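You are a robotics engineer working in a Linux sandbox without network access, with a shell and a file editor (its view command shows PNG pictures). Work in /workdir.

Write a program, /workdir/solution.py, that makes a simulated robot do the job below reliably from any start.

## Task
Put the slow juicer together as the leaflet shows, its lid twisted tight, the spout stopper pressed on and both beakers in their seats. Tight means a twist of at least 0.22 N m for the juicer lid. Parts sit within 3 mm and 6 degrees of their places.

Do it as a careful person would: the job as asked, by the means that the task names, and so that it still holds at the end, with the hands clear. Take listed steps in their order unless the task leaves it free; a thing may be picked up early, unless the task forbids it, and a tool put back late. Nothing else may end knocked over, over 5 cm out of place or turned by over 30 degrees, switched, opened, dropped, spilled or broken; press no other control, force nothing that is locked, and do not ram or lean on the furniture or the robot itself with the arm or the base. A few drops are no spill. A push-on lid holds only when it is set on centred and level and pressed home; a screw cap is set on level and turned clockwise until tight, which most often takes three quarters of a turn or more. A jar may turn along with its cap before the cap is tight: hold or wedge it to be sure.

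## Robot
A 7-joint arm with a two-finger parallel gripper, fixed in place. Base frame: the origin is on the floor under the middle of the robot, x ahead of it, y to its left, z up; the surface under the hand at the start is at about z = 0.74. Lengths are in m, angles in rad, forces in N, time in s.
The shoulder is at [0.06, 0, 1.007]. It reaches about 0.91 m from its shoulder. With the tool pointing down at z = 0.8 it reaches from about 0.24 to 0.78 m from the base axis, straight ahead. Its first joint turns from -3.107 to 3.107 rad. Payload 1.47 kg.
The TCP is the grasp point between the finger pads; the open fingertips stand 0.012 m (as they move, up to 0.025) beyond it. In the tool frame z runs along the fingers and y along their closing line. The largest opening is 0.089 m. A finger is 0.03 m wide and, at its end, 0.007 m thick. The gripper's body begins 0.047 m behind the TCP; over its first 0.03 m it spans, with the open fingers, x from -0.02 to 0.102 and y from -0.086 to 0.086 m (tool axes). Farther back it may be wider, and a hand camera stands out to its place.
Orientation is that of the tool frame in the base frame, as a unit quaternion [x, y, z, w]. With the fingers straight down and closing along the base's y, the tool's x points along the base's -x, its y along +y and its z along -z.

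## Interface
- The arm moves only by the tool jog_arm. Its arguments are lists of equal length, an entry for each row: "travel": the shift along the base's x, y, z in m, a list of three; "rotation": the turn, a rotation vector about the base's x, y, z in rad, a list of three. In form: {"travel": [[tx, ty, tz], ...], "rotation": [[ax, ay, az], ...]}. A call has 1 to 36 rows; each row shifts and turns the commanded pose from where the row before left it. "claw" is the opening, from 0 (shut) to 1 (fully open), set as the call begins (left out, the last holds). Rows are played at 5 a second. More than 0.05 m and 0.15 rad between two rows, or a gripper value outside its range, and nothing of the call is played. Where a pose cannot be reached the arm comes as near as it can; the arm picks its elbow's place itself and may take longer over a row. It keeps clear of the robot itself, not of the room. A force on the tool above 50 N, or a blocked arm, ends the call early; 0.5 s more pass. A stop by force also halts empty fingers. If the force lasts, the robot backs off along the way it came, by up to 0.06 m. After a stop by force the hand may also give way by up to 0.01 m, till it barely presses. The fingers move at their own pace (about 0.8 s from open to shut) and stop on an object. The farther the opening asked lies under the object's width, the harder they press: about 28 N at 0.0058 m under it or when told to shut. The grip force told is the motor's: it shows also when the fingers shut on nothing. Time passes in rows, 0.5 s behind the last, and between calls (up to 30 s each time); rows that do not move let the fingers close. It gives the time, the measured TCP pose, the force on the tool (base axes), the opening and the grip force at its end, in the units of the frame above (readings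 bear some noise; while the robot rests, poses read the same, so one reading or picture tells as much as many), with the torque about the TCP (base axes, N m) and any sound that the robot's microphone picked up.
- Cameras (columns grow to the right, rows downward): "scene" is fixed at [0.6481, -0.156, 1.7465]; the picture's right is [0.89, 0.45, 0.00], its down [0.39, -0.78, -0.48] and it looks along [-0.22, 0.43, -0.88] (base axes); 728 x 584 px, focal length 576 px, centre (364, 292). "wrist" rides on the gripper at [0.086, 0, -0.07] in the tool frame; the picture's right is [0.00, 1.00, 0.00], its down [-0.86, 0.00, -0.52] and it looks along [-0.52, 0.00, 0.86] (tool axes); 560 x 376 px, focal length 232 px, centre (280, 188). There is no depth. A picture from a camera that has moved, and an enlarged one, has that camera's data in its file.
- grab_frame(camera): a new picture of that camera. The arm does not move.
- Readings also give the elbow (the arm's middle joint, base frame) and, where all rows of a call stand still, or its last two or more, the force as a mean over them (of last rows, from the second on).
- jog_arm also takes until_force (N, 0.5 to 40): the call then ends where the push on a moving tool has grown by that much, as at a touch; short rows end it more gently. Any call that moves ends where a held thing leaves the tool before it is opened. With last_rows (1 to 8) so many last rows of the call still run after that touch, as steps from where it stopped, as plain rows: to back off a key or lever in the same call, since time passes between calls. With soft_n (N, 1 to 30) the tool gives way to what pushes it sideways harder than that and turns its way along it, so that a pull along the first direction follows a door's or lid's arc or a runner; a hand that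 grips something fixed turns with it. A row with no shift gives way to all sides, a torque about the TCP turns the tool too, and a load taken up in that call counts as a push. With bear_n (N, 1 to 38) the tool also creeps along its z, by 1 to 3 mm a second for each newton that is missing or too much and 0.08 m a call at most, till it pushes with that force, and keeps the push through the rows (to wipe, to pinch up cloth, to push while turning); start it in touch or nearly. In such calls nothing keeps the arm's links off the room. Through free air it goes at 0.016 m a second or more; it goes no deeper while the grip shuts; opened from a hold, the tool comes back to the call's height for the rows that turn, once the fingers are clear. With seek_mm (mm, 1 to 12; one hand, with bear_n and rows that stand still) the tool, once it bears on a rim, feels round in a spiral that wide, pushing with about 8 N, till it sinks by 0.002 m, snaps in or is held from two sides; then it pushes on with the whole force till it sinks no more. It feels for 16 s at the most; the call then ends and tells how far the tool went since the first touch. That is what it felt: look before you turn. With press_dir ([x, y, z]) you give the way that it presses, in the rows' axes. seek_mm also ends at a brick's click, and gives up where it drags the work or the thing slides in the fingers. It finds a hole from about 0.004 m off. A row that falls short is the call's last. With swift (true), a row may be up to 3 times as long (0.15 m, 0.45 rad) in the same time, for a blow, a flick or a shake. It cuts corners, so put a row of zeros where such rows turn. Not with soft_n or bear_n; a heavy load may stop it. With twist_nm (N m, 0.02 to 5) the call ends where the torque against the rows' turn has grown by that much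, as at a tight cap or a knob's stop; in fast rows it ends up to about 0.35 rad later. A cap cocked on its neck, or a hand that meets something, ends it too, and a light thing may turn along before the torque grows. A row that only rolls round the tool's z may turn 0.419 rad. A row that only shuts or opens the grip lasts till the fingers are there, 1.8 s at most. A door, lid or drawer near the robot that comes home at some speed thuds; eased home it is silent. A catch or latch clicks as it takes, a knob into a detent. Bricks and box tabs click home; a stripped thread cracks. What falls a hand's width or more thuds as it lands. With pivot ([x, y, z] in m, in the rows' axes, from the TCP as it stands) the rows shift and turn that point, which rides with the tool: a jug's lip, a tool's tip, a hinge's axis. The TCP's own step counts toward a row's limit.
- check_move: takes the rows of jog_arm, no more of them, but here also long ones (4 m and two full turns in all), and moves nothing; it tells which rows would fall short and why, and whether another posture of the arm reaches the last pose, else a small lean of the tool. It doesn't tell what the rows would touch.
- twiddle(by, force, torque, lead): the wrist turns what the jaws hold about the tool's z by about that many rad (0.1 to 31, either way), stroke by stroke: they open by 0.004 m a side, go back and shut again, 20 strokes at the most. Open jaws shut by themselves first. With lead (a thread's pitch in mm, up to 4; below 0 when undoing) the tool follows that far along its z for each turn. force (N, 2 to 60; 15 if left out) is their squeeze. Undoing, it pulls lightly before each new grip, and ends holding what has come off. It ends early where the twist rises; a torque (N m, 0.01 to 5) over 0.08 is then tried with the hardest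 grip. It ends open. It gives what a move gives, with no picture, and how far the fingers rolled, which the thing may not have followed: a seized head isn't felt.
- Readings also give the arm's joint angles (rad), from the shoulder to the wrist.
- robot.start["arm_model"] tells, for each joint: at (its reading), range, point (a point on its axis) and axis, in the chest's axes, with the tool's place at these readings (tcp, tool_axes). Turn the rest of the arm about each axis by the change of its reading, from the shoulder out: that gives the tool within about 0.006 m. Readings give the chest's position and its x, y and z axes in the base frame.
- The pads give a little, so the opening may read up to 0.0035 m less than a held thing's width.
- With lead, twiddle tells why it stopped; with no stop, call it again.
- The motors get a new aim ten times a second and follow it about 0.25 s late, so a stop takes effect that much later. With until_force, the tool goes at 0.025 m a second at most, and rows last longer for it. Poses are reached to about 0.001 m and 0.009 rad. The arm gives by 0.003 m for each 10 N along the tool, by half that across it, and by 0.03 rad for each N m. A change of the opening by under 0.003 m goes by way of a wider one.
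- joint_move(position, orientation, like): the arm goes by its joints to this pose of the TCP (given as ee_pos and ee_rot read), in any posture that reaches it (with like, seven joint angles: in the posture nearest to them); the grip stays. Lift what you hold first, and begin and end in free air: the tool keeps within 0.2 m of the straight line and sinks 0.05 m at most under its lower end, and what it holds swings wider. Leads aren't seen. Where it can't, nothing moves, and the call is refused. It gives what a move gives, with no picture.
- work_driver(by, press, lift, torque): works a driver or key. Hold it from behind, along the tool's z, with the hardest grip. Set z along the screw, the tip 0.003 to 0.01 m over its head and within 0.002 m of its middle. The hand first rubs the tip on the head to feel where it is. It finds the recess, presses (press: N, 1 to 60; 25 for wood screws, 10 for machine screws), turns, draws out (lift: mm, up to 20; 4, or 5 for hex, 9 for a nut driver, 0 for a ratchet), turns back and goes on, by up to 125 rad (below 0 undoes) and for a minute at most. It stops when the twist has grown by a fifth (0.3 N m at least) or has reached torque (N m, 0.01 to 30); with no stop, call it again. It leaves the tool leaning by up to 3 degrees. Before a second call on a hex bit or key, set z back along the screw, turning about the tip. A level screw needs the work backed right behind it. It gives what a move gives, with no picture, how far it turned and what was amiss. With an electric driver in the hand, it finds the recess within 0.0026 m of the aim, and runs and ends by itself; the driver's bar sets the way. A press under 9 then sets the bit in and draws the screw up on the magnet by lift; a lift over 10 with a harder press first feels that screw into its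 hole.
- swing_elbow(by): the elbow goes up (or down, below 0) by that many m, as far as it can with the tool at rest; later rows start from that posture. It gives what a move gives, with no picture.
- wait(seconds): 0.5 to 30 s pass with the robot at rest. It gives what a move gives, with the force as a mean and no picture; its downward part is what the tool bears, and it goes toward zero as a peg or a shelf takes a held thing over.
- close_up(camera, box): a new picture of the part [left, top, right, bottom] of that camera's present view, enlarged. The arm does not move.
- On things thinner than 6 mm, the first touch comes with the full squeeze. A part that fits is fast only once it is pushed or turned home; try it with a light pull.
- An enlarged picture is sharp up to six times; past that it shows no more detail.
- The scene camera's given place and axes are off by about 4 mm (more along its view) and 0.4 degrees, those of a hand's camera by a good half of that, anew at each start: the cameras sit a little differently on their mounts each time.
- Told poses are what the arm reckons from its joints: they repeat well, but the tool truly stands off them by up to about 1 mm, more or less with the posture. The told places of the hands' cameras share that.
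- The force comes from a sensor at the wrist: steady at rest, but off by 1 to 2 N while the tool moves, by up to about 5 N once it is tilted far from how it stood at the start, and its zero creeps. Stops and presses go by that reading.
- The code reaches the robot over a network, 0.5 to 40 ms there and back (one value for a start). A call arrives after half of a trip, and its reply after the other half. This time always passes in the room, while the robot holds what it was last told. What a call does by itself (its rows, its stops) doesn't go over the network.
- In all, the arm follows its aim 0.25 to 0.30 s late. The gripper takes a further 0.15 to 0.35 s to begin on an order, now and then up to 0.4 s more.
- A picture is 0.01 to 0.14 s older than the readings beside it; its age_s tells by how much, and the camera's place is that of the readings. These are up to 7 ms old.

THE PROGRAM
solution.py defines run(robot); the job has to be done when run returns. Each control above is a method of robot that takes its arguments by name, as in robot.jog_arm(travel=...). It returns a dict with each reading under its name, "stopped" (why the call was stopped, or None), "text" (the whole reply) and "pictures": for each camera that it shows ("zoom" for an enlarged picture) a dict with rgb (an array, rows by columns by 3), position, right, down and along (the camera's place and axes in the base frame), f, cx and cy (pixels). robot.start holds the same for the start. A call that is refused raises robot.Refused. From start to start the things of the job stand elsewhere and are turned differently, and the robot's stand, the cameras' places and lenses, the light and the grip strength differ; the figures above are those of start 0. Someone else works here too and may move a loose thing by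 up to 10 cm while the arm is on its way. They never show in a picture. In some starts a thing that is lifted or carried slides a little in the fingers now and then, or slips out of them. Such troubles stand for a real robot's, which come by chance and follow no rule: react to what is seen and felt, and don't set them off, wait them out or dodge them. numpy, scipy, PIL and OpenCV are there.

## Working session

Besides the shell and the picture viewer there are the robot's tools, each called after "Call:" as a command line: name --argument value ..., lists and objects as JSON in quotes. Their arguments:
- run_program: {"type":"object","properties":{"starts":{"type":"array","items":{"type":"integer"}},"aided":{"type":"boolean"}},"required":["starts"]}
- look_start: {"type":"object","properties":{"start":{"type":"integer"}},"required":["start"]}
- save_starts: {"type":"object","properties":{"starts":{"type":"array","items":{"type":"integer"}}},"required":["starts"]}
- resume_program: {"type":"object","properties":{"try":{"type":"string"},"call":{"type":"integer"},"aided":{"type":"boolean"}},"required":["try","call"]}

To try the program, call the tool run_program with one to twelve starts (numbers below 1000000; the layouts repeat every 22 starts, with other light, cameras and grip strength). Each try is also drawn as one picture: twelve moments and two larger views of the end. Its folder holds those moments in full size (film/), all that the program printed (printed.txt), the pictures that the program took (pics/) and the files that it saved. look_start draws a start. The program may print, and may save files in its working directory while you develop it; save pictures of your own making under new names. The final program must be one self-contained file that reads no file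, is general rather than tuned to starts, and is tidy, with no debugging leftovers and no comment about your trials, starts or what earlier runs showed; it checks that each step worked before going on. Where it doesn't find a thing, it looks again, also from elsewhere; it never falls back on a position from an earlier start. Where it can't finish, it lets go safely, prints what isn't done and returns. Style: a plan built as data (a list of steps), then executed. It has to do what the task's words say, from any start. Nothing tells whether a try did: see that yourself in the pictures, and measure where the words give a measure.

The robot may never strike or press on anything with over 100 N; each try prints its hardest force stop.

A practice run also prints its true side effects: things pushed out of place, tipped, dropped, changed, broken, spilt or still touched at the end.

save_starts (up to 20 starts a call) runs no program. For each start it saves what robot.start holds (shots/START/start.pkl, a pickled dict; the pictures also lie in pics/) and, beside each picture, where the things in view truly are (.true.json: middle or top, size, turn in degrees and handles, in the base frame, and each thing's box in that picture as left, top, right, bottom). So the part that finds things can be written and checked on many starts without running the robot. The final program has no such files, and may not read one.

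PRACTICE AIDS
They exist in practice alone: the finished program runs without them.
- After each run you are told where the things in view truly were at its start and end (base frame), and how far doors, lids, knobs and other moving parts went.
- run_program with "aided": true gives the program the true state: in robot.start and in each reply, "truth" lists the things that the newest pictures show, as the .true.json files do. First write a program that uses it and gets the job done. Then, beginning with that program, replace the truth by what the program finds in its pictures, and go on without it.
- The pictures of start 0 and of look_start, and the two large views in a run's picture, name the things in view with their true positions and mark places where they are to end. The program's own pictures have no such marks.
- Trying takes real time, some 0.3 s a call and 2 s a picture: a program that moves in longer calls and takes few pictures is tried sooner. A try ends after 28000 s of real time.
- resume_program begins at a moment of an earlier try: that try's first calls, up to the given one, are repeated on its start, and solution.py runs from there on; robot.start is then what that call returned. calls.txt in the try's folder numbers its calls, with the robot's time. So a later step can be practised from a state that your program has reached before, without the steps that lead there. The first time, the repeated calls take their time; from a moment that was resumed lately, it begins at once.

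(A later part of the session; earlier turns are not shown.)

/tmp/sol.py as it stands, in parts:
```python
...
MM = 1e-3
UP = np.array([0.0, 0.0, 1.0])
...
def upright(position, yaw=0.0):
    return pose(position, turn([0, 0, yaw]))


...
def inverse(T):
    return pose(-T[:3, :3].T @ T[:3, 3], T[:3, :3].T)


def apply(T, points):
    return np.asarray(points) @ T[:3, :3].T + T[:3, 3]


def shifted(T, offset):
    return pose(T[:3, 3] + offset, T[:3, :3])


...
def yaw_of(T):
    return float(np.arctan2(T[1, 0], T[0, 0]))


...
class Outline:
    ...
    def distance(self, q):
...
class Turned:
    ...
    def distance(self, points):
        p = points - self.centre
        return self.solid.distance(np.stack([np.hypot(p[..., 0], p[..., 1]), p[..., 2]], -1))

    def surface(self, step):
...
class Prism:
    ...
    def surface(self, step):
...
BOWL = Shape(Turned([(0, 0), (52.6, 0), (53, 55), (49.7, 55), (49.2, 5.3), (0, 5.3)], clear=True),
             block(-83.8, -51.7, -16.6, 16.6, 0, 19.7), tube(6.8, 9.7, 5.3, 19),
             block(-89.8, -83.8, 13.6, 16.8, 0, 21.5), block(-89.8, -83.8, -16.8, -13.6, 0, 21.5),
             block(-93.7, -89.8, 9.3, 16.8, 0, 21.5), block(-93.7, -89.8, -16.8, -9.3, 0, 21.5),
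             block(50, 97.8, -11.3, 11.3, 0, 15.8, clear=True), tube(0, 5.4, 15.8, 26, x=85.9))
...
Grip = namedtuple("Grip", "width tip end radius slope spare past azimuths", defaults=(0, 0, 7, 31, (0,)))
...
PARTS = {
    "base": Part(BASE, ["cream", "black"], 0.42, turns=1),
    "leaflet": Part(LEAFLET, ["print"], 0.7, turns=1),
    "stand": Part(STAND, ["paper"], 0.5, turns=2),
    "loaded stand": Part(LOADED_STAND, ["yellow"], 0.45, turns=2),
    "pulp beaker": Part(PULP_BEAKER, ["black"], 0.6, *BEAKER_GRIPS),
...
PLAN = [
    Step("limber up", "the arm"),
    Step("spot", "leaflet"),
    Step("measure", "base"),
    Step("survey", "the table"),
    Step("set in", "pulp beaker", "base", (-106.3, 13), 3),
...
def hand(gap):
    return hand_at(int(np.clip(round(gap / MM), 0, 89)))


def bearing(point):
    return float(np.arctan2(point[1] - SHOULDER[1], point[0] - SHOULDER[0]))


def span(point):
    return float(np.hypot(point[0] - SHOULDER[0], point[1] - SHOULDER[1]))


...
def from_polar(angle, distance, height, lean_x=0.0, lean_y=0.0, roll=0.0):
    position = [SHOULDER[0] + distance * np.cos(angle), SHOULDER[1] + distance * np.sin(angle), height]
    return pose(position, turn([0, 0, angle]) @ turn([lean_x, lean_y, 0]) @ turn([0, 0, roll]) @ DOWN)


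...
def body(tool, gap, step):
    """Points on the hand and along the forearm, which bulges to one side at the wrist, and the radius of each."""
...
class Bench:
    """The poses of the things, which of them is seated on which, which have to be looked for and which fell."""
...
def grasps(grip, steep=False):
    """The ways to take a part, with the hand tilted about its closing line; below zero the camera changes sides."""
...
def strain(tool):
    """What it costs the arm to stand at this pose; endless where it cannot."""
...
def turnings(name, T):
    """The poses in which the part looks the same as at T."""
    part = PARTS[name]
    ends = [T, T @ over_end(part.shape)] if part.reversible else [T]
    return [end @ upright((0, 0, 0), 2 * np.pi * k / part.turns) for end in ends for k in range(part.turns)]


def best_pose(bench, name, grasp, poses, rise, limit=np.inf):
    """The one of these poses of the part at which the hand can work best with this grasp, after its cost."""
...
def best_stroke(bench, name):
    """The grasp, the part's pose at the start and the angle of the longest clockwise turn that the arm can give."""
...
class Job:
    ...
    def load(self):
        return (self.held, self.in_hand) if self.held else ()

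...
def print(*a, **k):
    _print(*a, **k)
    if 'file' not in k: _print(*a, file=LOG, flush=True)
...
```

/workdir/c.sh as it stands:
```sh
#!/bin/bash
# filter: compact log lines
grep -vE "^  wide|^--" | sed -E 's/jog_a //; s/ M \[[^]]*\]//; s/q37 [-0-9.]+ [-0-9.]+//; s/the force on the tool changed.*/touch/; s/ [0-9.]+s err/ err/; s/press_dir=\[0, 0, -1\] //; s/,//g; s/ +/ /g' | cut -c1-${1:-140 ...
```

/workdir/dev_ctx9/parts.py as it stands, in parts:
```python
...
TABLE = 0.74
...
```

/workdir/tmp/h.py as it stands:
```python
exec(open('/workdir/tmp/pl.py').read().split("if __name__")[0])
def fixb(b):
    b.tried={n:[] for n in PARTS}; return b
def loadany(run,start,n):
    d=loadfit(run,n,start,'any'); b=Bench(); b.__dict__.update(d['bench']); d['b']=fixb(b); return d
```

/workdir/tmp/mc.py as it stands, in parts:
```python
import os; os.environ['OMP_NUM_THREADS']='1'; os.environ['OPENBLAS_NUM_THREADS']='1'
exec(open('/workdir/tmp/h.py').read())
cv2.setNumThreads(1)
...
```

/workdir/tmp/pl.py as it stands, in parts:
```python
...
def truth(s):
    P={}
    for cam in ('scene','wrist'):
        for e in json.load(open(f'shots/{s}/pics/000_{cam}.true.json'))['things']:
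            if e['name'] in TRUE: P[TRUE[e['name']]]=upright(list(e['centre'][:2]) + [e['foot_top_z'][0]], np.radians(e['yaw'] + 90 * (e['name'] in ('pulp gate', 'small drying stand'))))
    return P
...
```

```bash
cd /workdir; sed -n '20,64p;145,205p' runs/028_start73/log.txt | ./c.sh 130 | head -90
```

```text
== 2 measure base call 5 10.8 11
 #6 t=11.7 n=1 [425.3 339.7 1160.2] F [-0.5 -0.5 -0.2] gap 88.8 0.1 
 fit14 base 0.54 d [2.5 -2.5 -2.9] [0.0 0.0 2.5] at [481.6 504.1 -2.9] err [5.6 -0.9 -2.4] tilt 0/0.0 yaw -44.0/136.2
 #10 t=20.2 n=26 claw=1.00 [481.5 503.1 963.9] F [-0.2 0.2 0.2] gap 88.8 0.1 
 fit15 base 0.58 d [6.9 5.3 -3.4] [-0.0 0.0 -0.4] at [472.9 505.1 -3.4] err [-3.2 0.1 -2.9] tilt 0/0.0 yaw -44.0/135.7
 #13 t=25.3 n=14 claw=1.00 [481.9 502.8 945.5] F [-0.2 0.0 -0.1] gap 88.8 0.1 
 fit16 base 0.08 d [-0.1 -0.1 0.3] [-0.0 0.1 0.2] at [481.7 504.1 0.3] err [-4.4 -64.8 0.8] tilt 0/0.1 yaw -46.0/136.3
measure base: the base is no longer where it was seen
 #16 t=31.0 n=16 [416.8 426.9 1160.1] F [-0.3 -0.9 0.0] gap 88.8 0.1 
 fit17 base 0.64 d [0.1 -12.0 -2.5] [0.0 0.0 -1.3] at [492.2 568.3 -2.5] err [6.2 -0.7 -2.0] tilt 0/0.0 yaw -46.0/-46.1
 #20 t=39.4 n=26 claw=1.00 [464.9 532.8 964.8] F [-0.3 -0.1 0.1] gap 88.8 0.0 
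 fit18 base 0.60 d [6.3 6.6 -2.8] [0.2 -0.0 -0.3] at [483.1 568.2 -2.8] err [-2.6 -0.6 -2.3] tilt 0/0.2 yaw -46.0/133.5
 #23 t=44.7 n=14 claw=1.00 [467.9 536.1 943.9] F [0.0 0.0 0.0] gap 88.8 0.0 
 #24 swing t=45.7 n=0 by=0.30 [467.9 536.9 944.6] F [-0.1 0.0 0.0] gap 88.8 0.1 XTRA out of reach approached as far as the arm can
 fit19 base 0.61 d [0.9 4.4 -3.0] [0.1 0.1 -0.4] at [488.4 565.8 -3.0] err [2.4 -3.0 -2.5] tilt 0/0.1 yaw -46.0/133.5
 #27 t=51.6 n=17 claw=1.00 [456.2 520.8 1004.8] F [-0.1 0.1 0.3] gap 88.8 0.0 
 #28 swing t=52.6 n=0 by=0.30 [456.2 520.6 1004.9] F [-0.2 0.2 -0.2] gap 88.8 0.0 XTRA out of reach approached as far as the arm c
 fit20 base 0.60 d [2.5 -2.0 -2.9] [-0.3 0.0 -0.4] at [492.0 571.4 -2.9] err [5.7 2.2 -2.4] tilt 0/0.3 yaw -46.0/133.5
 #31 t=58.0 n=16 claw=1.00 [467.7 536.3 943.6] F [0.3 -0.1 0.0] gap 88.8 0.1 
 #32 swing t=59.1 n=0 by=0.30 [467.7 536.2 944.2] F [0.0 0.0 -0.1] gap 88.8 0.1 XTRA out of reach approached as far as the arm can
 fit21 base 0.57 d [8.2 -0.5 -3.2] [-0.1 -0.2 -0.5] at [486.9 574.5 -3.2] err [0.9 5.2 -2.7] tilt 0/0.3 yaw -46.0/133.4
 calibrated 0.22 [-3.35 1.58 -2.5 ]
== 3 survey the table call 34 60.1 65
 #35 t=68.5 n=29 [426.0 341.3 1160.5] F [-0.2 -1.0 0.0] gap 88.8 0.1 
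 fit22 pulp beaker 0.26 d [-1.3 -6.9 -0.2] [0.0 0.0 0.0] at [620.6 202.0 -0.2] err [-126.3 128.0 -0.2] tilt 0/0.0
 fit23 pulp beaker 0.85 d [5.0 -5.3 -2.0] [0.0 0.0 0.0] at [746.6 71.9 -2.0] err [-0.2 -2.1 -2.0] tilt 0/0.0
 fit24 juice beaker 0.70 d [0.4 -5.0 0.4] [0.0 0.0 0.0] at [263.1 670.9 0.4] err [1.2 1.9 0.4] tilt 0/0.0
 fit25 sieve 0.77 d [-1.0 0.1 -0.6] [0.0 0.0 0.0] at [275.3 477.2 -0.6] err [0.3 2.2 -0.1] tilt 0/0.0
 fit26 bowl 0.58 d [1.3 1.1 -0.4] [0.0 0.0 -7.1] at [203.8 811.0 -0.4] err [1.8 2.8 0.1] tilt 0/0.0 yaw 60.0/59.7
 fit27 stopper 0.81 d [-0.2 -0.7 -0.6] [0.0 0.0 0.0] at [518.5 254.3 -0.6] err [-0.2 0.3 -0.6] tilt 0/0.0
 fit28 loaded stand 0.48 d [0.7 0.0 0.0] [0.0 0.0 0.4] at [360.3 411.6 4.0] 0.3s 
 fit29 loaded stand 0.24 d [7.1 -11.6 0.1] [0.0 0.0 -4.1] at [369.1 421.1 4.1] 0.3s 
 fit30 loaded stand 0.45 d [-1.8 -0.9 -0.1] [0.0 0.0 1.2] at [362.0 410.9 3.9] 0.2s 
 fit31 loaded stand 0.22 d [-11.8 -0.3 0.1] [0.0 0.0 -9.5] at [371.2 414.7 4.1] 0.3s 
 fit32 ring 0.69 d [0.1 1.1 -0.5] [0.0 0.0 0.0] at [377.8 280.1 -0.5] err [0.1 1.1 -0.5] tilt 0/0.0
 fit33 cage 0.64 d [1.0 -1.8 -1.5] [0.0 0.0 0.0] at [697.6 324.3 -1.5] err [0.7 -0.7 -1.5] tilt 0/0.0
 fit34 basket 0.63 d [0.7 0.1 -0.8] [0.0 0.0 0.0] at [618.6 207.2 -0.8] err [-0.4 -0.8 -0.8] tilt 0/0.0
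 fit35 auger 0.64 d [-1.7 -1.0 -0.0] [0.0 0.0 0.0] at [487.0 178.4 -0.0] err [-2.0 1.4 0.1] tilt 0/0.0
 fit36 lid 0.59 d [1.8 1.7 -0.2] [0.0 0.0 0.0] at [165.4 570.1 -0.2] err [0.5 2.1 -0.2] tilt 0/0.0
 fit37 hopper 0.82 d [1.1 -1.5 0.6] [0.0 0.0 0.0] at [29.4 672.4 0.6] err [1.4 3.4 0.6] tilt 0/0.0
 fit38 pusher 0.73 d [0.8 -0.1 -0.4] [0.0 0.0 0.0] at [445.3 249.6 -0.4] err [-0.5 0.6 -0.4] tilt 0/0.0
== 4 set in pulp beaker call 51 69.5 94
== 7 set in bowl call 138 242.0 269
 #139 t=249.2 n=21 claw=0.22 [166.2 774.2 893.3] F [-0.8 -0.4 0.8] gap 19.1 0.1 
 #140 swing t=250.2 n=0 by=0.30 [166.1 774.2 893.7] F [-0.5 -0.2 0.5] gap 19.1 0.1 XTRA out of reach approached as far as the arm 
 fit64 bowl 0.49 d [-3.1 -1.3 -0.2] [0.0 0.0 0.2] at [203.4 807.7 -0.2] err [1.4 -0.6 0.3] tilt 0/0.0 yaw 60.0/59.9
 #144 t=255.1 n=4 until_force=8 [166.4 771.2 838.8] F [-0.5 -0.3 0.7] gap 19.1 0.0 
 #145 swing t=256.2 n=0 by=0.30 [166.9 771.2 839.3] F [-0.7 0.2 0.6] gap 19.1 0.1 XTRA out of reach approached as far as the arm c
 fit65 bowl 0.50 d [-0.3 -0.3 -0.3] [0.0 0.0 0.0] at [203.5 807.2 -0.5] err [1.5 -1.0 -0.0] tilt 0/0.0 yaw 60.0/59.9
 #149 t=258.9 n=1 [166.4 770.0 829.3] F [-0.7 0.1 0.1] gap 19.1 0.0 
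 #150 t=261.3 n=9 until_force=5 [166.6 771.1 796.1] F [-0.5 0.7 1.7] gap 19.5 0.5 
 #151 t=262.7 n=1 claw=0.00 [166.6 770.0 796.2] F [-0.2 0.5 3.2] gap 7.3 27.7 
 #152 t=263.9 n=3 [166.2 770.0 830.3] F [-0.9 -0.4 -1.4] gap 7.3 28.0 
 #153 t=272.4 n=36 [423.8 586.0 973.5] F [0.2 -0.5 -2.0] gap 7.3 28.2 
 #154 t=273.8 n=4 [462.4 614.8 972.1] F [0.3 -0.7 -1.8] gap 7.3 28.3 
 #155 swing t=275.0 n=0 by=0.30 [462.1 615.1 972.1] F [0.6 -0.3 -1.9] gap 7.3 27.5 XTRA out of reach approached as far as the arm 
 fit66 bowl 0.30 d [-0.3 -1.5 -10.5] [3.3 0.2 8.7] at [479.3 572.4 181.9] err [0.6 2.0 6.2] tilt 1/3.5 yaw -56.0/-55.0
 fit67 bowl 0.43 d [1.4 1.3 3.1] [-0.8 -2.9 1.5] at [478.0 570.2 179.5] err [0.5 0.5 3.9] tilt 1/3.6 yaw -56.0/-56.6
 fit68 base 0.69 d [-1.5 -1.1 -0.1] [-0.0 -0.0 -0.0] at [485.5 570.2 -0.7] err [-0.4 1.2 -0.2] tilt 0/0.0 yaw -46.0/-46.5
 #158 t=280.8 n=4 until_force=8 [459.5 613.1 944.1] F [-0.1 -0.6 -2.0] gap 7.3 28.1 
 fit69 bowl 0.44 d [-0.1 -0.1 0.3] [-0.3 0.1 0.0] at [485.3 569.9 155.2] err [0.5 0.7 3.7] tilt 4/0.5 yaw -46.0/-46.7
 fit70 bowl 0.44 d [-0.0 -0.1 0.0] [-0.0 0.0 -0.0] at [485.3 570.0 155.3] err [0.5 0.7 3.8] tilt 4/0.6 yaw -46.0/-46.7
 fit71 base 0.67 d [-0.1 -0.5 -0.2] [0.0 0.1 0.0] at [485.1 570.0 -0.8] err [-0.8 0.9 -0.3] tilt 0/0.1 yaw -46.0/-46.5
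 #161 t=285.0 n=1 [459.0 612.6 944.9] F [0.0 -0.8 -1.6] gap 7.3 27.9 
 #162 t=288.6 n=20 until_force=4 [458.8 613.1 914.5] F [0.5 1.3 -0.5] gap 7.3 27.8 STOP row 15: touch
 lowered 11.09
 fit72 bowl 0.44 d [-0.3 -0.1 -0.7] [0.0 0.8 -0.2] at [484.7 570.5 125.8] err [-0.2 1.0 4.3] tilt 4/0.6 yaw -45.0/-46.4
 fit73 bowl 0.46 d [-0.3 -0.1 0.2] [-0.2 0.5 -0.0] at [484.8 570.6 125.8] err [-0.3 1.0 4.3] tilt 4/1.1 yaw -45.0/-46.3
 #165 t=298.1 n=32 bear_n=3 [458.7 613.2 914.0] F [0.7 2.7 1.2] gap 7.3 28.2 
 #166 t=299.5 n=8 until_force=4 [458.3 613.9 912.9] F [0.6 2.7 0.1] gap 7.3 27.9 STOP row 4: touch
 lowered 10.47
 fit74 bowl 0.47 d [-0.1 0.1 -0.6] [-0.4 0.2 -0.2] at [485.0 570.7 125.5] err [-0.4 1.5 4.0] tilt 5/1.7 yaw -45.0/-46.1
 fit75 bowl 0.47 d [0.0 0.0 0.2] [-0.1 -0.1 -0.0] at [485.0 570.7 125.4] err [-0.4 1.4 3.9] tilt 5/1.7 yaw -45.0/-46.1
 #169 t=309.5 n=32 bear_n=3 [458.6 613.1 914.0] F [0.3 2.4 1.0] gap 7.3 28.5 
 #170 t=310.8 n=9 until_force=4 [458.0 614.0 912.6] F [0.6 2.7 0.6] gap 7.3 27.6 STOP row 4: touch
 lowered 10.85
 fit76 bowl 0.48 d [0.1 0.1 0.5] [-0.7 -0.2 -0.1] at [485.1 570.5 125.1] err [-0.4 1.5 3.7] tilt 5/2.1 yaw -45.0/-45.9
 fit77 bowl 0.48 d [0.0 -0.0 -0.1] [0.0 -0.1 -0.0] at [485.0 570.5 125.2] err [-0.4 1.5 3.7] tilt 5/2.0 yaw -45.0/-45.9
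 #173 t=320.6 n=32 bear_n=3 [458.4 613.6 913.2] F [-0.3 2.3 1.1] gap 7.3 28.1 
set in bowl: the bowl does not go into its seat
 #174 t=322.4 n=6 [461.0 611.6 944.3] F [-0.3 -0.3 -2.0] gap 6.9 28.1 
 #175 t=325.3 n=11 [460.3 611.8 963.3] F [0.0 -0.7 -1.7] gap 6.3 27.3 
 fit78 bowl 0.30 d [0.0 -0.0 11.5] [-3.1 0.1 -2.9] at [488.7 568.1 164.9] err [0.5 1.0 -2.5] tilt 6/3.1 yaw -44.0/-43.6
 fit79 bowl 0.50 d [-2.2 0.5 -2.2] [1.7 5.0 0.9] at [489.5 569.4 166.0] err [-0.5 0.7 -1.5] tilt 6/5.3 yaw -44.0/-44.7
 fit80 base 0.65 d [-0.1 0.3 0.0] [-0.0 0.0 -0.0] at [485.2 570.3 -0.8] err [-0.7 1.2 -0.3] tilt 0/0.1 yaw -46.0/-46.5
 #178 t=330.1 n=2 until_force=8 [462.3 613.5 953.7] F [-0.2 -0.5 -1.9] gap 6.3 27.9 
 fit81 bowl 0.54 d [-0.3 0.2 -0.0] [0.1 0.3 -0.1] at [484.8 569.7 154.5] err [-0.8 0.1 -1.0] tilt 0/0.3 yaw -46.0/-46.3
 fit82 bowl 0.54 d [-0.1 0.1 0.1] [-0.0 0.0 -0.0] at [484.8 569.7 154.5] err [-0.8 0.0 -1.1] tilt 0/0.3 yaw -46.0/-46.2
 fit83 base 0.69 d [0.2 -0.1 0.0] [0.0 0.0 -0.1] at [485.3 570.0 -0.8] err [-0.7 0.9 -0.3] tilt 0/0.1 yaw -46.0/-46.6
 #181 t=334.4 n=1 [463.8 613.8 953.6] F [0.3 -0.5 -1.7] gap 6.3 27.8 
```

```bash
cd /workdir; sed -n '345,370p;523,560p' runs/028_start73/log.txt | ./c.sh 130; ls runs/028_start73 | grep -E "state|any" | tr '\n' ' '
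```

```text
== 9 set in gate call 377 799.9 944
 #378 t=804.5 n=17 claw=0.43 [360.0 411.2 889.9] F [-0.2 -0.3 0.3] gap 37.6 0.2 
 fit117 gate 1.00 d [0.2 -2.4 -0.0] [0.0 0.0 1.3] at [362.5 410.7 4.0] err [1.5 0.7 -0.0] tilt 0/0.0 yaw -27.0/63.4
 #382 t=809.5 n=4 until_force=8 [362.5 409.8 819.8] F [-0.1 -0.3 0.3] gap 37.6 0.1 
 fit118 gate 1.00 d [-0.5 0.6 0.0] [0.0 0.0 -0.5] at [361.7 410.5 4.0] err [0.7 0.5 0.0] tilt 0/0.0 yaw -27.0/62.8
 #386 t=811.9 n=1 [361.4 409.3 811.3] F [-0.3 -0.4 0.2] gap 37.6 0.0 
 #387 t=813.7 n=6 until_force=5 [361.8 409.8 791.0] F [-0.3 -0.5 0.2] gap 37.6 0.0 
 #388 t=815.1 n=1 claw=0.00 [361.8 409.7 791.0] F [-0.3 -0.5 -0.1] gap 26.1 27.5 
 #389 t=816.3 n=3 [361.0 409.4 826.1] F [-0.2 -0.3 -0.1] gap 26.1 27.9 
 #390 t=819.5 n=8 [481.0 353.7 858.2] F [0.0 0.0 0.8] gap 26.1 27.7 
 fit119 gate 0.74 d [-0.0 0.1 -0.2] [-0.0 -0.0 -0.0] at [480.7 354.3 70.0] err [0.7 0.3 -0.0] tilt 0/0.1 yaw -45.0/45.2
 fit120 gate 1.00 d [0.1 0.1 -0.2] [-0.2 -1.2 -0.0] at [480.4 353.9 70.1] err [0.6 0.2 0.1] tilt 0/1.1 yaw -45.0/45.2
 #393 t=824.0 n=4 until_force=8 [480.4 353.7 801.5] F [-0.3 -0.2 0.1] gap 26.1 28.3 
 #394 t=826.3 n=10 until_force=4 [480.7 353.7 787.1] F [-0.5 -0.5 0.4] gap 26.1 27.5 STOP row 9: touch
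 #395 t=827.7 n=1 claw=0.43 [480.6 353.6 787.0] F [-0.3 -0.3 0.1] gap 38.0 0.1 
 #396 t=828.9 n=3 [480.7 354.3 816.4] F [-0.6 -0.4 0.0] gap 38.0 0.1 
 #397 t=832.9 n=16 [404.2 288.9 1160.3] F [-0.4 -0.8 0.3] gap 38.0 0.0 
 #400 t=845.1 n=27 claw=1.00 [486.1 330.4 870.7] F [-0.4 -0.2 0.2] gap 88.4 0.0 
 #403 t=850.9 n=20 claw=1.00 [499.1 369.4 870.5] F [-0.3 -0.1 0.0] gap 88.4 0.1 
 #406 t=856.4 n=19 claw=1.00 [458.1 363.5 870.6] F [-0.1 -0.2 0.1] gap 88.4 0.0 
 #407 swing t=857.4 n=0 by=0.30 [458.3 363.5 870.6] F [-0.4 -0.3 0.0] gap 88.4 0.1 XTRA out of reach approached as far as the arm 
 any121 gate merit 1.85 at [481. 355. 18.] tilt 0.0 err [0.1 1.1 0. ] true tilt 0
 #410 t=876.9 n=18 claw=0.43 [480.9 354.5 889.2] F [-0.2 -0.2 -0.2] gap 38.3 0.0 
 fit122 gate 1.00 d [-0.4 -0.5 -0.0] [0.0 0.0 0.0] at [481.2 354.5 -0.0] err [0.2 0.5 -0.0] tilt 0/0.0 yaw -45.0/45.2
 #414 t=882.1 n=4 until_force=8 [480.4 353.1 816.3] F [-0.3 -0.5 0.0] gap 38.3 0.1 
== 10 set in ring call 626 1353.3 1596
 #627 t=1358.8 n=15 claw=0.44 [377.9 279.1 889.5] F [0.0 -0.5 0.2] gap 39.3 0.1 
 fit156 ring 0.87 d [1.3 -0.5 -0.0] [0.0 0.0 -0.0] at [379.2 280.0 -0.0] err [1.4 1.1 -0.0] tilt 0/0.0
 #631 t=1363.8 n=15 [403.6 289.8 1160.4] F [-0.3 -1.4 0.1] gap 38.9 0.0 
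 #634 t=1374.9 n=27 claw=1.00 [486.5 329.6 871.0] F [-0.2 -0.7 0.6] gap 88.8 0.1 
 #637 t=1380.5 n=20 claw=1.00 [499.0 368.5 869.9] F [0.1 -0.5 0.2] gap 88.8 0.0 
 #640 t=1386.3 n=20 claw=1.00 [457.8 363.6 870.7] F [-0.1 -0.5 0.3] gap 88.8 0.1 
 any157 gate merit 1.67 at [481. 355. 18.] tilt 0.0 err [0.5 0.8 0. ] true tilt 0
 #643 t=1404.6 n=7 claw=0.44 [378.3 278.8 889.2] F [0.0 -1.0 0.2] gap 39.3 0.0 
 fit158 ring 0.88 d [-0.1 0.2 -0.0] [0.0 0.0 -0.0] at [379.1 279.8 -0.0] err [1.0 1.0 -0.0] tilt 0/0.0
 #647 t=1410.7 n=5 until_force=8 [379.0 279.4 791.6] F [0.2 -0.5 0.2] gap 39.3 0.0 
 fit159 ring 0.90 d [0.4 -0.0 -0.0] [0.0 0.0 0.0] at [378.9 280.2 -0.0] err [0.8 1.4 -0.0] tilt 0/0.0
 #651 t=1413.0 n=1 [378.9 279.7 783.2] F [0.1 -0.5 0.3] gap 39.3 0.0 
 #652 t=1414.4 n=4 until_force=5 [378.7 279.8 769.6] F [0.2 -0.9 0.1] gap 39.3 0.1 
 #653 t=1415.5 n=1 claw=0.00 [378.7 279.8 769.5] F [0.2 -0.7 0.1] gap 30.7 28.1 
 #654 t=1416.7 n=3 [378.7 279.6 804.4] F [0.1 -0.8 0.0] gap 30.7 27.9 
 #655 t=1425.8 n=31 [751.7 102.8 838.1] F [0.0 -0.7 0.2] gap 30.7 27.9 
 fit160 ring 0.68 d [-0.0 0.0 -0.8] [-0.0 -0.0 -0.0] at [752.4 103.8 70.0] err [1.5 -0.3 -0.0] tilt 0/0.1
 fit161 ring 0.83 d [-0.2 0.1 -0.8] [-0.1 -0.5 -0.0] at [752.1 103.9 69.9] err [1.4 -0.2 -0.1] tilt 0/0.5
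 #658 t=1431.2 n=4 until_force=8 [752.5 104.1 785.3] F [0.1 -0.4 -0.2] gap 30.7 27.9 
 #659 t=1433.7 n=10 until_force=4 [752.3 103.3 768.7] F [-0.1 -0.9 0.7] gap 30.7 27.5 STOP row 10: touch
 #660 t=1434.9 n=1 claw=0.44 [752.3 103.3 768.6] F [0.4 -0.6 0.1] gap 39.3 0.0 
 #661 t=1436.1 n=3 [751.8 103.4 790.7] F [0.1 -0.6 -0.1] gap 39.3 0.1 
 #662 t=1441.1 n=12 claw=0.44 [748.2 103.1 891.1] F [0.6 -0.7 -0.7] gap 39.3 0.1 
 fit162 ring 0.86 d [0.0 0.0 -0.0] [0.0 0.0 0.0] at [752.2 104.3 -0.0] err [0.5 0.4 -0.0] tilt 0/0.0
 #666 t=1447.2 n=5 until_force=8 [748.8 103.9 794.0] F [0.5 -0.7 0.2] gap 39.3 0.0 
 fit163 ring 0.89 d [-0.1 0.1 -0.0] [0.0 0.0 0.0] at [752.1 104.4 -0.1] err [0.3 0.4 -0.1] tilt 0/0.0
 #670 t=1449.4 n=1 [748.7 103.7 784.6] F [0.3 -0.8 0.3] gap 39.3 0.1 
 #671 t=1450.8 n=4 until_force=5 [748.9 103.8 771.2] F [0.3 -0.7 -0.1] gap 39.3 0.0 
 #672 t=1452.2 n=1 claw=0.00 [748.8 103.8 771.1] F [0.3 -0.7 -0.1] gap 32.0 27.8 
 #673 t=1453.4 n=3 [748.0 103.4 805.9] F [0.3 -0.9 -0.3] gap 32.0 27.7 
 #674 t=1456.8 n=6 [749.7 102.9 840.1] F [0.3 -0.8 -0.1] gap 32.0 28.4 
 fit164 ring 0.84 d [-0.0 0.1 -0.7] [0.0 -0.0 0.0] at [752.5 104.9 69.4] err [0.7 1.0 0.4] tilt 1/0.3
 fit165 ring 0.77 d [-0.3 0.3 -0.2] [0.8 0.4 0.0] at [752.3 104.7 68.8] err [0.5 0.8 -0.2] tilt 1/0.7
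 #677 t=1462.3 n=4 until_force=8 [749.3 102.2 786.5] F [0.2 -0.9 -0.1] gap 32.0 28.1 
 #678 t=1464.8 n=10 until_force=4 [749.4 103.1 770.9] F [0.0 -1.0 0.3] gap 32.0 27.7 STOP row 10: touch
 #679 t=1466.0 n=1 claw=0.44 [749.3 102.2 770.9] F [0.4 -0.9 -0.1] gap 38.9 0.1 
any053.pkl any089.pkl any094.pkl any099.pkl any102.pkl any107.pkl any121.pkl any126.pkl any131.pkl any136.pkl any141.pkl any146.pkl any151.pkl any157.pkl state0.pkl state1.pkl state10.pkl state2.pkl state3.pkl state4.pkl state5.pkl state6.pkl state7.pkl state8.pkl state9.pkl 
```

```bash
cd /workdir; cat tmp/tr.py; cat tmp/pl.py | head -40; cat dev/spy.py dev/aid.py
```

```text
import pickle,sys,glob,re
d=sys.argv[1]; names=sys.argv[2].split(',')
fs=sorted(glob.glob(d+'/fit*.pkl')+glob.glob(d+'/any*.pkl'),key=lambda f:int(re.findall(r'(\d+)\.pkl',f)[0]))
last={}
class U(pickle.Unpickler):
    def find_class(s,m,n):
        try: return super().find_class(m,n)
        except Exception: return object
for f in fs:
    try: t=U(open(f,'rb')).load()['truth']
    except Exception as e: continue
    for n in (names if names!=['all'] else t):
        if n in t:
            v=tuple(round(x*1e3) for x in t[n]['centre'])+(t[n]['tilt'],t[n].get('yaw'))
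            if n not in last or max(abs(a-b) for a,b in zip(v[:4],last[n][:4]))>1: print(f[-10:],n,v)
            last[n]=v
import os,time; os.environ['MODS']='geom vision parts plan arm bench hunt ways job'
exec(open('/workdir/dev/off.py').read())
TRUE = {'juicer base':'base','juice beaker':'juice beaker','pulp beaker':'pulp beaker','juice sieve':'sieve','juicer bowl':'bowl','pulp gate':'gate','sealing ring':'ring','wiper cage':'cage','strainer basket':'basket','juicer auger':'auger','feed hopper':'hopper','food pusher':'pusher','spout stopper':'stopper','juicer lid':'lid','small drying stand':'stand','slow juicer leaflet':'leaflet'}
def truth(s):
    P={}
    for cam in ('scene','wrist'):
        for e in json.load(open(f'shots/{s}/pics/000_{cam}.true.json'))['things']:
            if e['name'] in TRUE: P[TRUE[e['name']]]=upright(list(e['centre'][:2]) + [e['foot_top_z'][0]], np.radians(e['yaw'] + 90 * (e['name'] in ('pulp gate', 'small drying stand'))))
    return P
if __name__=='__main__':
  for s in map(int,sys.argv[1:]):
    b=Bench(); b.poses=truth(s); print('start',s,'missing',set(PARTS)-set(b.poses),'base',round(span(b.poses['base'][:3,3]),2)); out=[]; t=time.time()
    for st in PLAN:
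        if st.carrier is None: continue
        c=b.poses[st.carrier]; seat=upright(apply(c,np.array([st.seat[0],0,st.seat[1]])*MM),yaw_of(c))
        if st.part in b.poses:
            cost,g,T=best_grasp(b,st.part,seat,st.entry*MM+5*MM)
            out.append(f"{st.part[:7]}@{span(b.poses[st.part][:3,3]):.2f}:"+(f"{np.degrees(g.tilt):.0f}/{cost:.1f}" if g else 'NONE'))
        b.poses[st.part]=seat; b.carriers[st.part]=st.carrier
    print('  ',' '.join(out),f'{time.time()-t:.0f}s')

import pickle, time, os, traceback
np.set_printoptions(precision=2, suppress=True, linewidth=200)
CAP = 3600; T0 = time.time(); LAST = {'n': 0, 'truth': {}, 'fit': 0}
LOG = open('log.txt', 'w')
def log(*a): print(*a, file=LOG, flush=True)
_print = print
def print(*a, **k):
    _print(*a, **k)
    if 'file' not in k: _print(*a, file=LOG, flush=True)
class Spy:
    def __init__(s, r): s.r = r; s.start = r.start; s.Refused = r.Refused
    def __getattr__(s, k):
        f = getattr(s.r, k)
        def g(**a):
            if time.time() - T0 > CAP: raise SystemError('real-time cap')
            r = f(**a); LAST['n'] += 1
            if r.get('pictures') and 'truth' in r: LAST['truth'] = _truth(r)
            if k not in ('wait', 'close_up', 'grab_frame', 'check_move'):
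                o = ' '.join(f'{x}={a[x]:.2f}' if isinstance(a[x], float) else f'{x}={a[x]}' for x in a if x not in ('travel', 'rotation', 'orientation', 'like', 'position'))
                extra = [l for l in r['text'].split('\n') if not l.startswith(('stops so far', 'hardest press', 't:', 'ee_', 'wrist_f', 'moment', 'finger_', 'joint', 'elbow', 'stopped', 'heard', 'chest', 'mean force')) and l.strip()]
                log(f"  #{LAST['n']} {k[:5]} t={r['t']} n={len(a.get('travel', []))} {o}", (np.array(r['ee_pos']) * 1e3).round(1).tolist(), 'F', r['wrist_force'], 'M', r['moment'], 'gap', round(r['finger_gap'] * 1e3, 1), r['finger_force'], 'q37', r['joint angles'][2], r['joint angles'][6], ('HEARD ' + str(r['heard'])) if r.get('heard') else '', 'STOP ' + r['stopped'][11:60] if r['stopped'] else '', ('XTRA ' + ' | '.join(extra)[:200]) if extra else '')
            return r
        return g
def _note(self, *a): log('   ', *[x * 1e3 if isinstance(x, np.ndarray) and abs(x).max() < 1.0 else round(x * 1e3, 2) if isinstance(x, float) else x for x in a])
Job.note = _note
_fit = Bench.fit
def _spyfit(self, views, name, T, sigmas, spans=np.zeros(6), frame=None):
    t = time.time(); T2, share = _fit(self, views, name, T, sigmas, spans, frame); LAST['fit'] += 1
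    fr = T if frame is None else frame; d = inverse(fr) @ T2 @ inverse(T) @ fr
    e = LAST['truth'].get(name); tr = ''
    f1 = lambda a: '[' + ' '.join(f'{x:.1f}' for x in a) + ']'
    if e: tr = f"err {f1((apply(T2, PARTS[name].shape.middle) - e['centre']) * 1e3)} tilt {e['tilt']}/{np.degrees(lean_of(T2)):.1f}" + (f" yaw {e['yaw']}/{np.degrees(yaw_of(T2)):.1f}" if PARTS[name].turns < 24 else '')
    log(f"  fit{LAST['fit']} {name} {share:.2f} d", f1(d[:3, 3] * 1e3), f1(np.degrees(rotvec(d[:3, :3]))), 'at', f1((T2[:3, 3] - TABLE * UP) * 1e3), f'{time.time()-t:.1f}s', tr)
    v = views[-1]
    im = np.ascontiguousarray(np.clip(255 * (v.rgb / np.percentile(v.rgb, 99.5)) ** 0.7, 0, 255).astype(np.uint8)[..., ::-1])
    p, _ = v.trace(PARTS[name].shape, T2)
    for u in v.project(apply(T2, p)): cv2.circle(im, (int(u[0] * 16), int(u[1] * 16)), 12, (255, 0, 255), -1, cv2.LINE_AA, 4)
    cv2.putText(im, f"{LAST['fit']} {name} {share:.2f}", (4, 16), 0, 0.5, (0, 255, 255), 1)
    cv2.imwrite(f"fit{LAST['fit']:03d}.jpg", im, [cv2.IMWRITE_JPEG_QUALITY, 88])
    pickle.dump(dict(views=[dict(rgb=v.rgb.astype(np.uint8), told=v.told, camera=v.camera, f=v.f, centre=v.centre, gap=LAST.get('gap')) for v in views], name=name, T=T, T2=T2, share=share, sigmas=sigmas, spans=spans, frame=frame, poses=dict(self.poses), truth=LAST['truth']), open(f"fit{LAST['fit']:03d}.pkl", 'wb'))
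    return T2, share
Bench.fit = _spyfit
_look = Arm.look
def _spylook(self, points=None):
    v = _look(self, points); LAST['gap'] = self.gap
    if points is None: pickle.dump(dict(views=[dict(rgb=v.rgb.astype(np.uint8), told=v.told, camera=v.camera, f=v.f, centre=v.centre, gap=self.gap)], truth=LAST['truth']), open(f"wide{LAST['n']:03d}.pkl", 'wb')); log(f"  wide{LAST['n']:03d}")
    return v
Arm.look = _spylook
def _pack(v): return dict(rgb=v.rgb.astype(np.uint8), told=v.told, camera=v.camera, f=v.f, centre=v.centre, gap=LAST.get('gap'))
_any = any_pose
def any_pose(views, bench, name, middle, spread):
    t = time.time(); Bench.fit = _fit
    try: merit, T = _any(views, bench, name, middle, spread)
    finally: Bench.fit = _spyfit
    LAST['fit'] += 1; e = LAST['truth'].get(name); tr = ''
    if T is None: log(f"  any{LAST['fit']:03d} {name} nothing at", (middle * 1e3).round())
    else:
        if e: tr = f"err {((apply(T, PARTS[name].shape.middle) - e['centre']) * 1e3).round(1)} true tilt {e['tilt']}"
        log(f"  any{LAST['fit']:03d} {name} merit {merit:.2f} at {((apply(T, PARTS[name].shape.middle) - TABLE * UP) * 1e3).round()} tilt {np.degrees(lean_of(T)):.1f} {time.time() - t:.0f}s {tr}")
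    pickle.dump(dict(views=[_pack(v) for v in views], name=name, middle=middle, spread=spread, T2=np.eye(4) if T is None else T, share=merit, bench=bench.__dict__, truth=LAST['truth']), open(f"any{LAST['fit']:03d}.pkl", 'wb'))
    return merit, T
def _bnote(self, name, share):
    if share > 0.06: log(f"    review {name} {share:.2f}")
Bench.note = _bnote
_overview = Arm.overview
def _spyoverview(self):
    v = _overview(self); cv2.imwrite(f"scene{LAST['n']:03d}.jpg", v.rgb[..., ::-1].astype(np.uint8), [cv2.IMWRITE_JPEG_QUALITY, 92]); return v
Arm.overview = _spyoverview

TRUE = {'juicer base':'base','juice beaker':'juice beaker','pulp beaker':'pulp beaker','juice sieve':'sieve','juicer bowl':'bowl','pulp gate':'gate','sealing ring':'ring','wiper cage':'cage','strainer basket':'basket','juicer auger':'auger','feed hopper':'hopper','food pusher':'pusher','spout stopper':'stopper','juicer lid':'lid','small drying stand':'stand','slow juicer leaflet':'leaflet'}
def _truth(reply):
    t = reply.get('truth') or []
    t = t['things'] if isinstance(t, dict) else t
    return {TRUE[e['name']]: e for e in t if e['name'] in TRUE}
_carry = carry_out
def carry_out(job, step, errors):
    k = PLAN.index(step)
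    if RESUME and 'done' not in LAST:
        st = pickle.load(open(RESUME, 'rb'))
        if k < st['step']: return True
        LAST['done'] = 1; LAST['n'] += st['n']; job.arm.correction = st['corr']; job.bench.__dict__.update(st['bench'])
    if k > LASTSTEP: return True
    log('==', k, step.action, step.part, 'call', LAST['n'], job.arm.reading['t'], round(time.time()-T0))
    pickle.dump(dict(step=k, n=LAST['n'], corr=job.arm.correction, bench=job.bench.__dict__), open(f'state{k}.pkl', 'wb'))
    return _carry(job, step, errors)
_run = run
def run(robot):
    robot = Spy(robot)
    if RESUME:
        robot.start = {**robot.wait(seconds=0.5), 'pictures': robot.grab_frame(camera='wrist')['pictures']}
    try: _run(robot)
    except SystemError: print('CAP')
    except Exception: traceback.print_exc(file=__import__('sys').stdout)
    print('real', round(time.time()-T0))
```

```bash
cd /workdir; cp -r dev dev_ctx10; cat > tmp/bm.py <<'E'
import pickle,glob,re,sys,numpy as np
class U(pickle.Unpickler):
    def find_class(s,m,n):
        try: return super().find_class(m,n)
        except Exception: return object
for d in sorted(glob.glob('runs/0[12][0-9]_start*')):
    fs=sorted(glob.glob(d+'/fit*.pkl'),key=lambda f:int(re.findall(r'(\d+)\.pkl',f)[0]))
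    if len(fs)<30: continue
    P=[]
    for f in fs[:2]+fs[8:30:6]+fs[40::25]:
        try: t=U(open(f,'rb')).load()['truth']
        except Exception: continue
        if 'base' in t: P.append(np.r_[t['base']['centre'][:2],t['base']['yaw']])
    if not P: continue
    a,b=P[0],P[-1]; sp=lambda p:np.hypot(p[0]-.06,p[1])
    if np.linalg.norm(a[:2]-b[:2])>0.01: print(d[5:],(a[:2]*1e3).round(),a[2],f'{sp(a):.3f}','->',(b[:2]*1e3).round(),b[2],f'{sp(b):.3f}', f'd={np.linalg.norm(a[:2]-b[:2]):.3f}')
E
python tmp/bm.py; ls -d runs/0[12][0-9]_start* | wc -l
cat > tmp/sp.py <<'E'
exec(open('/workdir/tmp/h.py').read())
for s in range(20):
    T=truth(s)['base']; p=T[:3,3]; print(s,(p[:2]*1e3).round(),f'span {span(p):.3f} yaw-bearing {np.degrees(yaw_of(T)-bearing(p))%360:.0f}')
E
python tmp/sp.py
```

```text
017_start9 [485. 333.] -45.0 0.540 -> [539. 400.] -52.0 0.624 d=0.086
019_start18 [486. 370.] -45.0 0.564 -> [469. 302.] -48.0 0.508 d=0.070
019_start7 [476. 505.] -44.0 0.654 -> [425. 543.] -45.0 0.654 d=0.064
021_start16 [438. 390.] 142.0 0.543 -> [372. 424.] 141.0 0.526 d=0.074
021_start24 [523. 393.] -30.0 0.607 -> [476. 454.] -33.0 0.616 d=0.077
024_start47 [476. 466.] -55.0 0.625 -> [406. 474.] -51.0 0.587 d=0.070
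026_start68 [523. 393.] -30.0 0.607 -> [517. 323.] -36.0 0.560 d=0.070
026_start69 [476. 466.] -55.0 0.625 -> [414. 519.] -54.0 0.628 d=0.082
028_start73 [476. 505.] -44.0 0.654 -> [486. 569.] -46.0 0.711 d=0.065
90
0 [408. 485.] span 0.597 yaw-bearing 89
1 [444. 395.] span 0.551 yaw-bearing 274
2 [523. 393.] span 0.607 yaw-bearing 290
3 [476. 466.] span 0.625 yaw-bearing 257
4 [462. 378.] span 0.552 yaw-bearing 272
5 [432. 380.] span 0.532 yaw-bearing 277
6 [481. 433.] span 0.604 yaw-bearing 258
7 [476. 505.] span 0.654 yaw-bearing 265
8 [410. 539.] span 0.643 yaw-bearing 256
9 [485. 333.] span 0.540 yaw-bearing 277
10 [541. 483.] span 0.682 yaw-bearing 105
11 [482. 344.] span 0.544 yaw-bearing 283
12 [374. 429.] span 0.532 yaw-bearing 262
13 [479. 479.] span 0.636 yaw-bearing 258
14 [355. 468.] span 0.553 yaw-bearing 255
15 [459. 362.] span 0.539 yaw-bearing 267
16 [438. 390.] span 0.543 yaw-bearing 96
17 [319. 499.] span 0.562 yaw-bearing 240
18 [486. 370.] span 0.564 yaw-bearing 274
19 [481. 382.] span 0.568 yaw-bearing 273
```

```bash
cd /workdir; cat > tmp/far.py <<'E'
exec(open('/workdir/tmp/mc.py').read().split("if __name__")[0])
rng=np.random.default_rng(0)
for sp in map(float,sys.argv[1].split(',')):
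  for dy in (-95,-75):
    b=Bench(); b.lost=set(); ang=0.9
    b.poses['base']=upright(from_polar(ang,sp,TABLE)[:3,3],ang+np.radians(dy)); out=[]
    for st in PLAN:
        if st.carrier is None: continue
        seat=b.seat(st)
        if st.entry:
            best=(np.inf,None)
            for g in grasps(PARTS[st.part].grip):
                c,T=best_pose(b,st.part,g,turnings(st.part,seat),st.entry*MM+5*MM,best[0])
                if c+g.cost<best[0]: best=(c+g.cost,g)
            out.append(f"{st.part[:6]}:"+(f"{np.degrees(np.sqrt(best[1].cost)*.25):.0f}/{best[0]:.0f}" if best[1] else 'NONE'))
        b.poses[st.part]=seat; b.carriers[st.part]=st.carrier
        if st.action=='tighten':
            try: g,T,a=best_stroke(b,'lid'); out.append(f'stroke {np.degrees(np.sqrt(g.cost)*.25):.0f}/{a:.1f}')
            except Trouble: out.append('stroke NONE')
    print(sp,dy,' '.join(out),flush=True)
E
python tmp/far.py 0.68,0.70,0.72,0.74,0.76; cat dev/parts.py
```

```text
0.68 -95 pulp b:8/1 juice :0/0 sieve:8/1 bowl:0/0 stoppe:8/2 gate:8/3 ring:0/7 cage:8/5 basket:8/3 auger:8/2 lid:16/1 stroke 8/1.2 hopper:0/0 pusher:16/4
0.68 -75 pulp b:0/0 juice :8/1 sieve:8/2 bowl:0/0 stoppe:16/3 gate:8/2 ring:0/7 cage:8/5 basket:8/3 auger:8/2 lid:16/1 stroke 8/1.2 hopper:0/0 pusher:16/3
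0.7 -95 pulp b:8/2 juice :8/1 sieve:8/2 bowl:0/0 stoppe:16/3 gate:40/12 ring:NONE cage:8/5 basket:16/3 auger:16/2 lid:16/1 stroke 16/1.6 hopper:0/0 pusher:24/4
0.7 -75 pulp b:0/0 juice :24/6 sieve:16/3 bowl:0/0 stoppe:16/5 gate:8/3 ring:NONE cage:8/5 basket:16/3 auger:16/2 lid:16/1 stroke 16/1.6 hopper:0/0 pusher:24/4
0.72 -95 pulp b:16/5 juice :8/1 sieve:8/3 bowl:8/0 stoppe:16/3 gate:NONE ring:NONE cage:8/6 basket:16/4 auger:16/3 lid:16/2 stroke 24/1.6 hopper:0/0 pusher:24/5
0.72 -75 pulp b:8/0 juice :40/10 sieve:16/4 bowl:8/0 stoppe:24/7 gate:NONE ring:NONE cage:8/6 basket:16/4 auger:16/3 lid:16/2 stroke 24/1.6 hopper:0/0 pusher:24/5
0.74 -95 pulp b:24/6 juice :16/3 sieve:24/5 bowl:16/1 stoppe:16/5 gate:NONE ring:NONE cage:16/6 basket:24/5 auger:24/3 lid:24/3 stroke 24/1.2 hopper:0/0 pusher:32/6
0.74 -75 pulp b:8/1 juice :NONE sieve:24/5 bowl:16/1 stoppe:24/10 gate:NONE ring:NONE cage:16/6 basket:24/5 auger:24/3 lid:24/3 stroke 24/1.2 hopper:0/0 pusher:32/6
0.76 -95 pulp b:40/10 juice :24/5 sieve:32/8 bowl:16/2 stoppe:24/8 gate:NONE ring:NONE cage:24/8 basket:24/6 auger:24/4 lid:24/4 stroke 32/1.2 hopper:0/0 pusher:32/7
0.76 -75 pulp b:16/2 juice :NONE sieve:32/8 bowl:16/2 stoppe:24/11 gate:NONE ring:NONE cage:16/7 basket:24/6 auger:24/4 lid:24/4 stroke 32/1.2 hopper:0/0 pusher:32/7
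# ---------------------------------------------------------------- the things (sizes in mm)

TABLE = 0.74


def arc(radius, start, end, count, centre=(0, 0)):
    return [(centre[0] + radius * np.cos(t), centre[1] + radius * np.sin(t))
            for t in np.radians(np.linspace(start, end, count + 1))]


def mirrored(corners):
    return [(x, -y) for x, y in corners[::-1]]


def tube(inner, outer, bottom, top, **look):
    return Turned([(inner, bottom), (outer, bottom), (outer, top), (inner, top)], **look)


def beaker(**look):
    return Shape(Turned([(0, 0), (31.7, 0), (36, 80), (33, 80), (29, 4), (0, 4)], **look))


PLATE = arc(43, 0, 90, 4, (108.3, 20.4)) + arc(30.6, 90, 180, 4, (-120.7, 32.8))
COLLAR = arc(61.3, 13.7, 159.9, 8) + arc(53.7, 159.9, 13.7, 8)
BASE = Shape(tube(0, 61.2, 13, 115.5), Prism(PLATE + mirrored(PLATE), 3, 13), tube(0, 5.7, 115.5, 151),
             Prism(COLLAR, 115.5, 123.6), Prism(mirrored(COLLAR), 115.5, 123.6),
             tube(33.3, 36.6, 12.8, 13.1, x=106.3), tube(33.3, 36.6, 12.8, 13.1, x=-106.3),
             tube(0, 50, 0, 3, drawn=False))
PULP_BEAKER = beaker()
JUICE_BEAKER = beaker(clear=True)
SIEVE = Shape(tube(29.8, 36, 19.6, 20.6, drawn=False),
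              Turned([(0, 0), (22.6, 0), (31, 18.6), (38, 18.6), (38, 21.2), (29.4, 21.2), (29.4, 31), (26.3, 31),
                      (26.3, 21), (18.3, 1.5), (0, 1.5)]))
BOWL = Shape(Turned([(0, 0), (52.6, 0), (53, 55), (49.7, 55), (49.2, 5.3), (0, 5.3)], clear=True),
             block(-83.8, -51.7, -16.6, 16.6, 0, 19.7), tube(6.8, 9.7, 5.3, 19),
             block(-89.8, -83.8, 13.6, 16.8, 0, 21.5), block(-89.8, -83.8, -16.8, -13.6, 0, 21.5),
             block(-93.7, -89.8, 9.3, 16.8, 0, 21.5), block(-93.7, -89.8, -16.8, -9.3, 0, 21.5),
             block(50, 97.8, -11.3, 11.3, 0, 15.8, clear=True), tube(0, 5.4, 15.8, 26, x=85.9))
STOPPER = Shape(Turned([(0, 11), (7.3, 11), (7.3, 0), (10.4, 0), (10.4, 19), (9.2, 20), (0, 20)]),
                Turned([(9, 10.5), (10.4, 11), (9, 11.5)]))
GATE = Shape(block(-2, 2, -13, 13, 0, 36))
STAND = Shape(block(3, 20, -20, 20, 0, 13), block(-20, -3, -20, 20, 0, 13), block(-3, 3, -20, 20, 0, 4, drawn=False))
LOADED_STAND = Shape(*GATE.solids, *(Laid(solid, pose((0, 0, -4 * MM))) for solid in STAND.solids))
RING = Shape(tube(10.5, 16, 0, 12))
CAGE = Shape(tube(43, 47, 55, 66), tube(37.8, 47, 0, 6))
BASKET = Shape(tube(37.4, 40.7, 62.5, 82), Turned([(18, 0), (29.6, 0), (30.2, 4), (18, 4)]),
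               Turned([(27, 2), (29.9, 2), (38.7, 64), (36, 64)]))
AUGER = Shape(Turned([(0, 52), (18, 52), (22.4, 58.4), (8.7, 66.3), (8.7, 82.9), (7.4, 84.2), (0, 84.2)]),
              Turned([(0, 0), (19.5, 0), (22, 56), (0, 56)]),
              Turned([(0, 5), (25, 5), (30, 49), (22.3, 53), (22.3, 58), (0, 58)], drawn=False))
LID = Shape(Turned([(0, 0), (57, 0), (57, 12), (53.5, 12), (53.5, 62.8), (20, 62.8), (20, 100), (16, 100),
                    (16, 59.5), (0, 59.5)], clear=True))
HOPPER = Shape(Turned([(20.3, 0), (24.2, 0), (24.2, 15), (45, 40), (42, 40), (21.5, 17.4), (15.7, 17.4),
                       (15.7, 14.5), (20.3, 14.5)]))
PUSHER = Shape(Turned([(0, 0), (13, 0), (14.4, 1.5), (14.4, 45.4), (19, 45.4), (19, 48), (10.9, 48), (10.9, 84),
                       (9, 86), (0, 86)]))
LEAFLET = Shape(slab([(-95, 0), (-94, 0), (57, 263), (56, 264)], 212, drawn=False),
                slab([(-95, 0), (95, 0), (56.7, 264)], 212))
```

```bash
cd /workdir; cat > tmp/far2.py <<'E'
exec(open('/workdir/tmp/mc.py').read().split("if __name__")[0])
b=Bench(); b.lost=set(); ang=0.9
b.poses['base']=upright(from_polar(ang,0.6,TABLE)[:3,3],ang+np.radians(-95))
for st in PLAN[4:10]:
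    b.poses[st.part]=b.seat(st); b.carriers[st.part]=st.carrier
st=PLAN[10]; seat=b.seat(st)
GENTLE=np.radians([0,3,6,9,12,16,20,24])
for grip in (PARTS['ring'].grip,Grip(32,4.5,12,spare=2),Grip(32,6,12,spare=2),Grip(32,4.5,12,spare=2,past=20)):
  print(grip)
  for g in grasps(grip):
    T=seat; tool=T@g.pose; points,radii=body(tool,g.opening,3*MM); n=len(hand(g.opening).surface(3*MM))
    d=BOWL.distance(apply(inverse(b.poses['bowl']),points[:n]))-radii[:n]; k=d.argmin()
    # max span
    mx=max([sp for sp in np.arange(0.6,0.82,0.002) for y in np.arange(24)*np.pi/12 if np.isfinite(strain(shifted(upright(from_polar(ang,sp,T[2,3])[:3,3],y)@g.pose,0.055*UP)))])
    print(f'  {np.degrees(np.sqrt(g.cost)*.25):.0f} room {d[k]*1e3:.1f} at',(apply(inverse(b.poses["bowl"]),points[k])*1e3).round(), f'max span {mx:.3f}')
E
python tmp/far2.py
```

```text
Grip(width=32, tip=4.5, end=12, radius=0, slope=0, spare=3.5, past=31, azimuths=(0,))
  0 room 1.9 at [-14. -46.  56.] max span 0.684
  8 room 0.8 at [-20. -46.  56.] max span 0.724
  16 room -0.2 at [-19. -46.  55.] max span 0.756
  24 room -1.6 at [-24. -46.  53.] max span 0.792
  32 room -1.2 at [-26. -44.  50.] max span 0.818
  40 room -1.6 at [-30. -42.  45.] max span 0.818
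Grip(width=32, tip=4.5, end=12, radius=0, slope=0, spare=2, past=31, azimuths=(0,))
  0 room 2.6 at [-14. -47.  57.] max span 0.684
  8 room 0.9 at [-20. -45.  55.] max span 0.724
  16 room 0.7 at [-19. -45.  56.] max span 0.756
  24 room -1.6 at [-24. -46.  53.] max span 0.792
  32 room -1.2 at [-28. -42.  48.] max span 0.818
  40 room -1.6 at [-32. -40.  43.] max span 0.818
Grip(width=32, tip=6, end=12, radius=0, slope=0, spare=2, past=31, azimuths=(0,))
  0 room 3.7 at [-14. -45.  57.] max span 0.684
  8 room 2.5 at [-18. -45.  57.] max span 0.720
  16 room 2.0 at [-17. -45.  56.] max span 0.754
  24 room -0.6 at [-23. -45.  54.] max span 0.790
  32 room -1.2 at [-28. -42.  49.] max span 0.818
Grip(width=32, tip=4.5, end=12, radius=0, slope=0, spare=2, past=20, azimuths=(0,))
  0 room 2.6 at [-14. -47.  57.] max span 0.684
  8 room 0.9 at [-20. -45.  55.] max span 0.724
  16 room 0.4 at [-21. -45.  54.] max span 0.758
  24 room -1.6 at [-26. -45.  52.] max span 0.794
  32 room -1.2 at [-28. -42.  48.] max span 0.818
  40 room -1.6 at [-32. -40.  43.] max span 0.818
```

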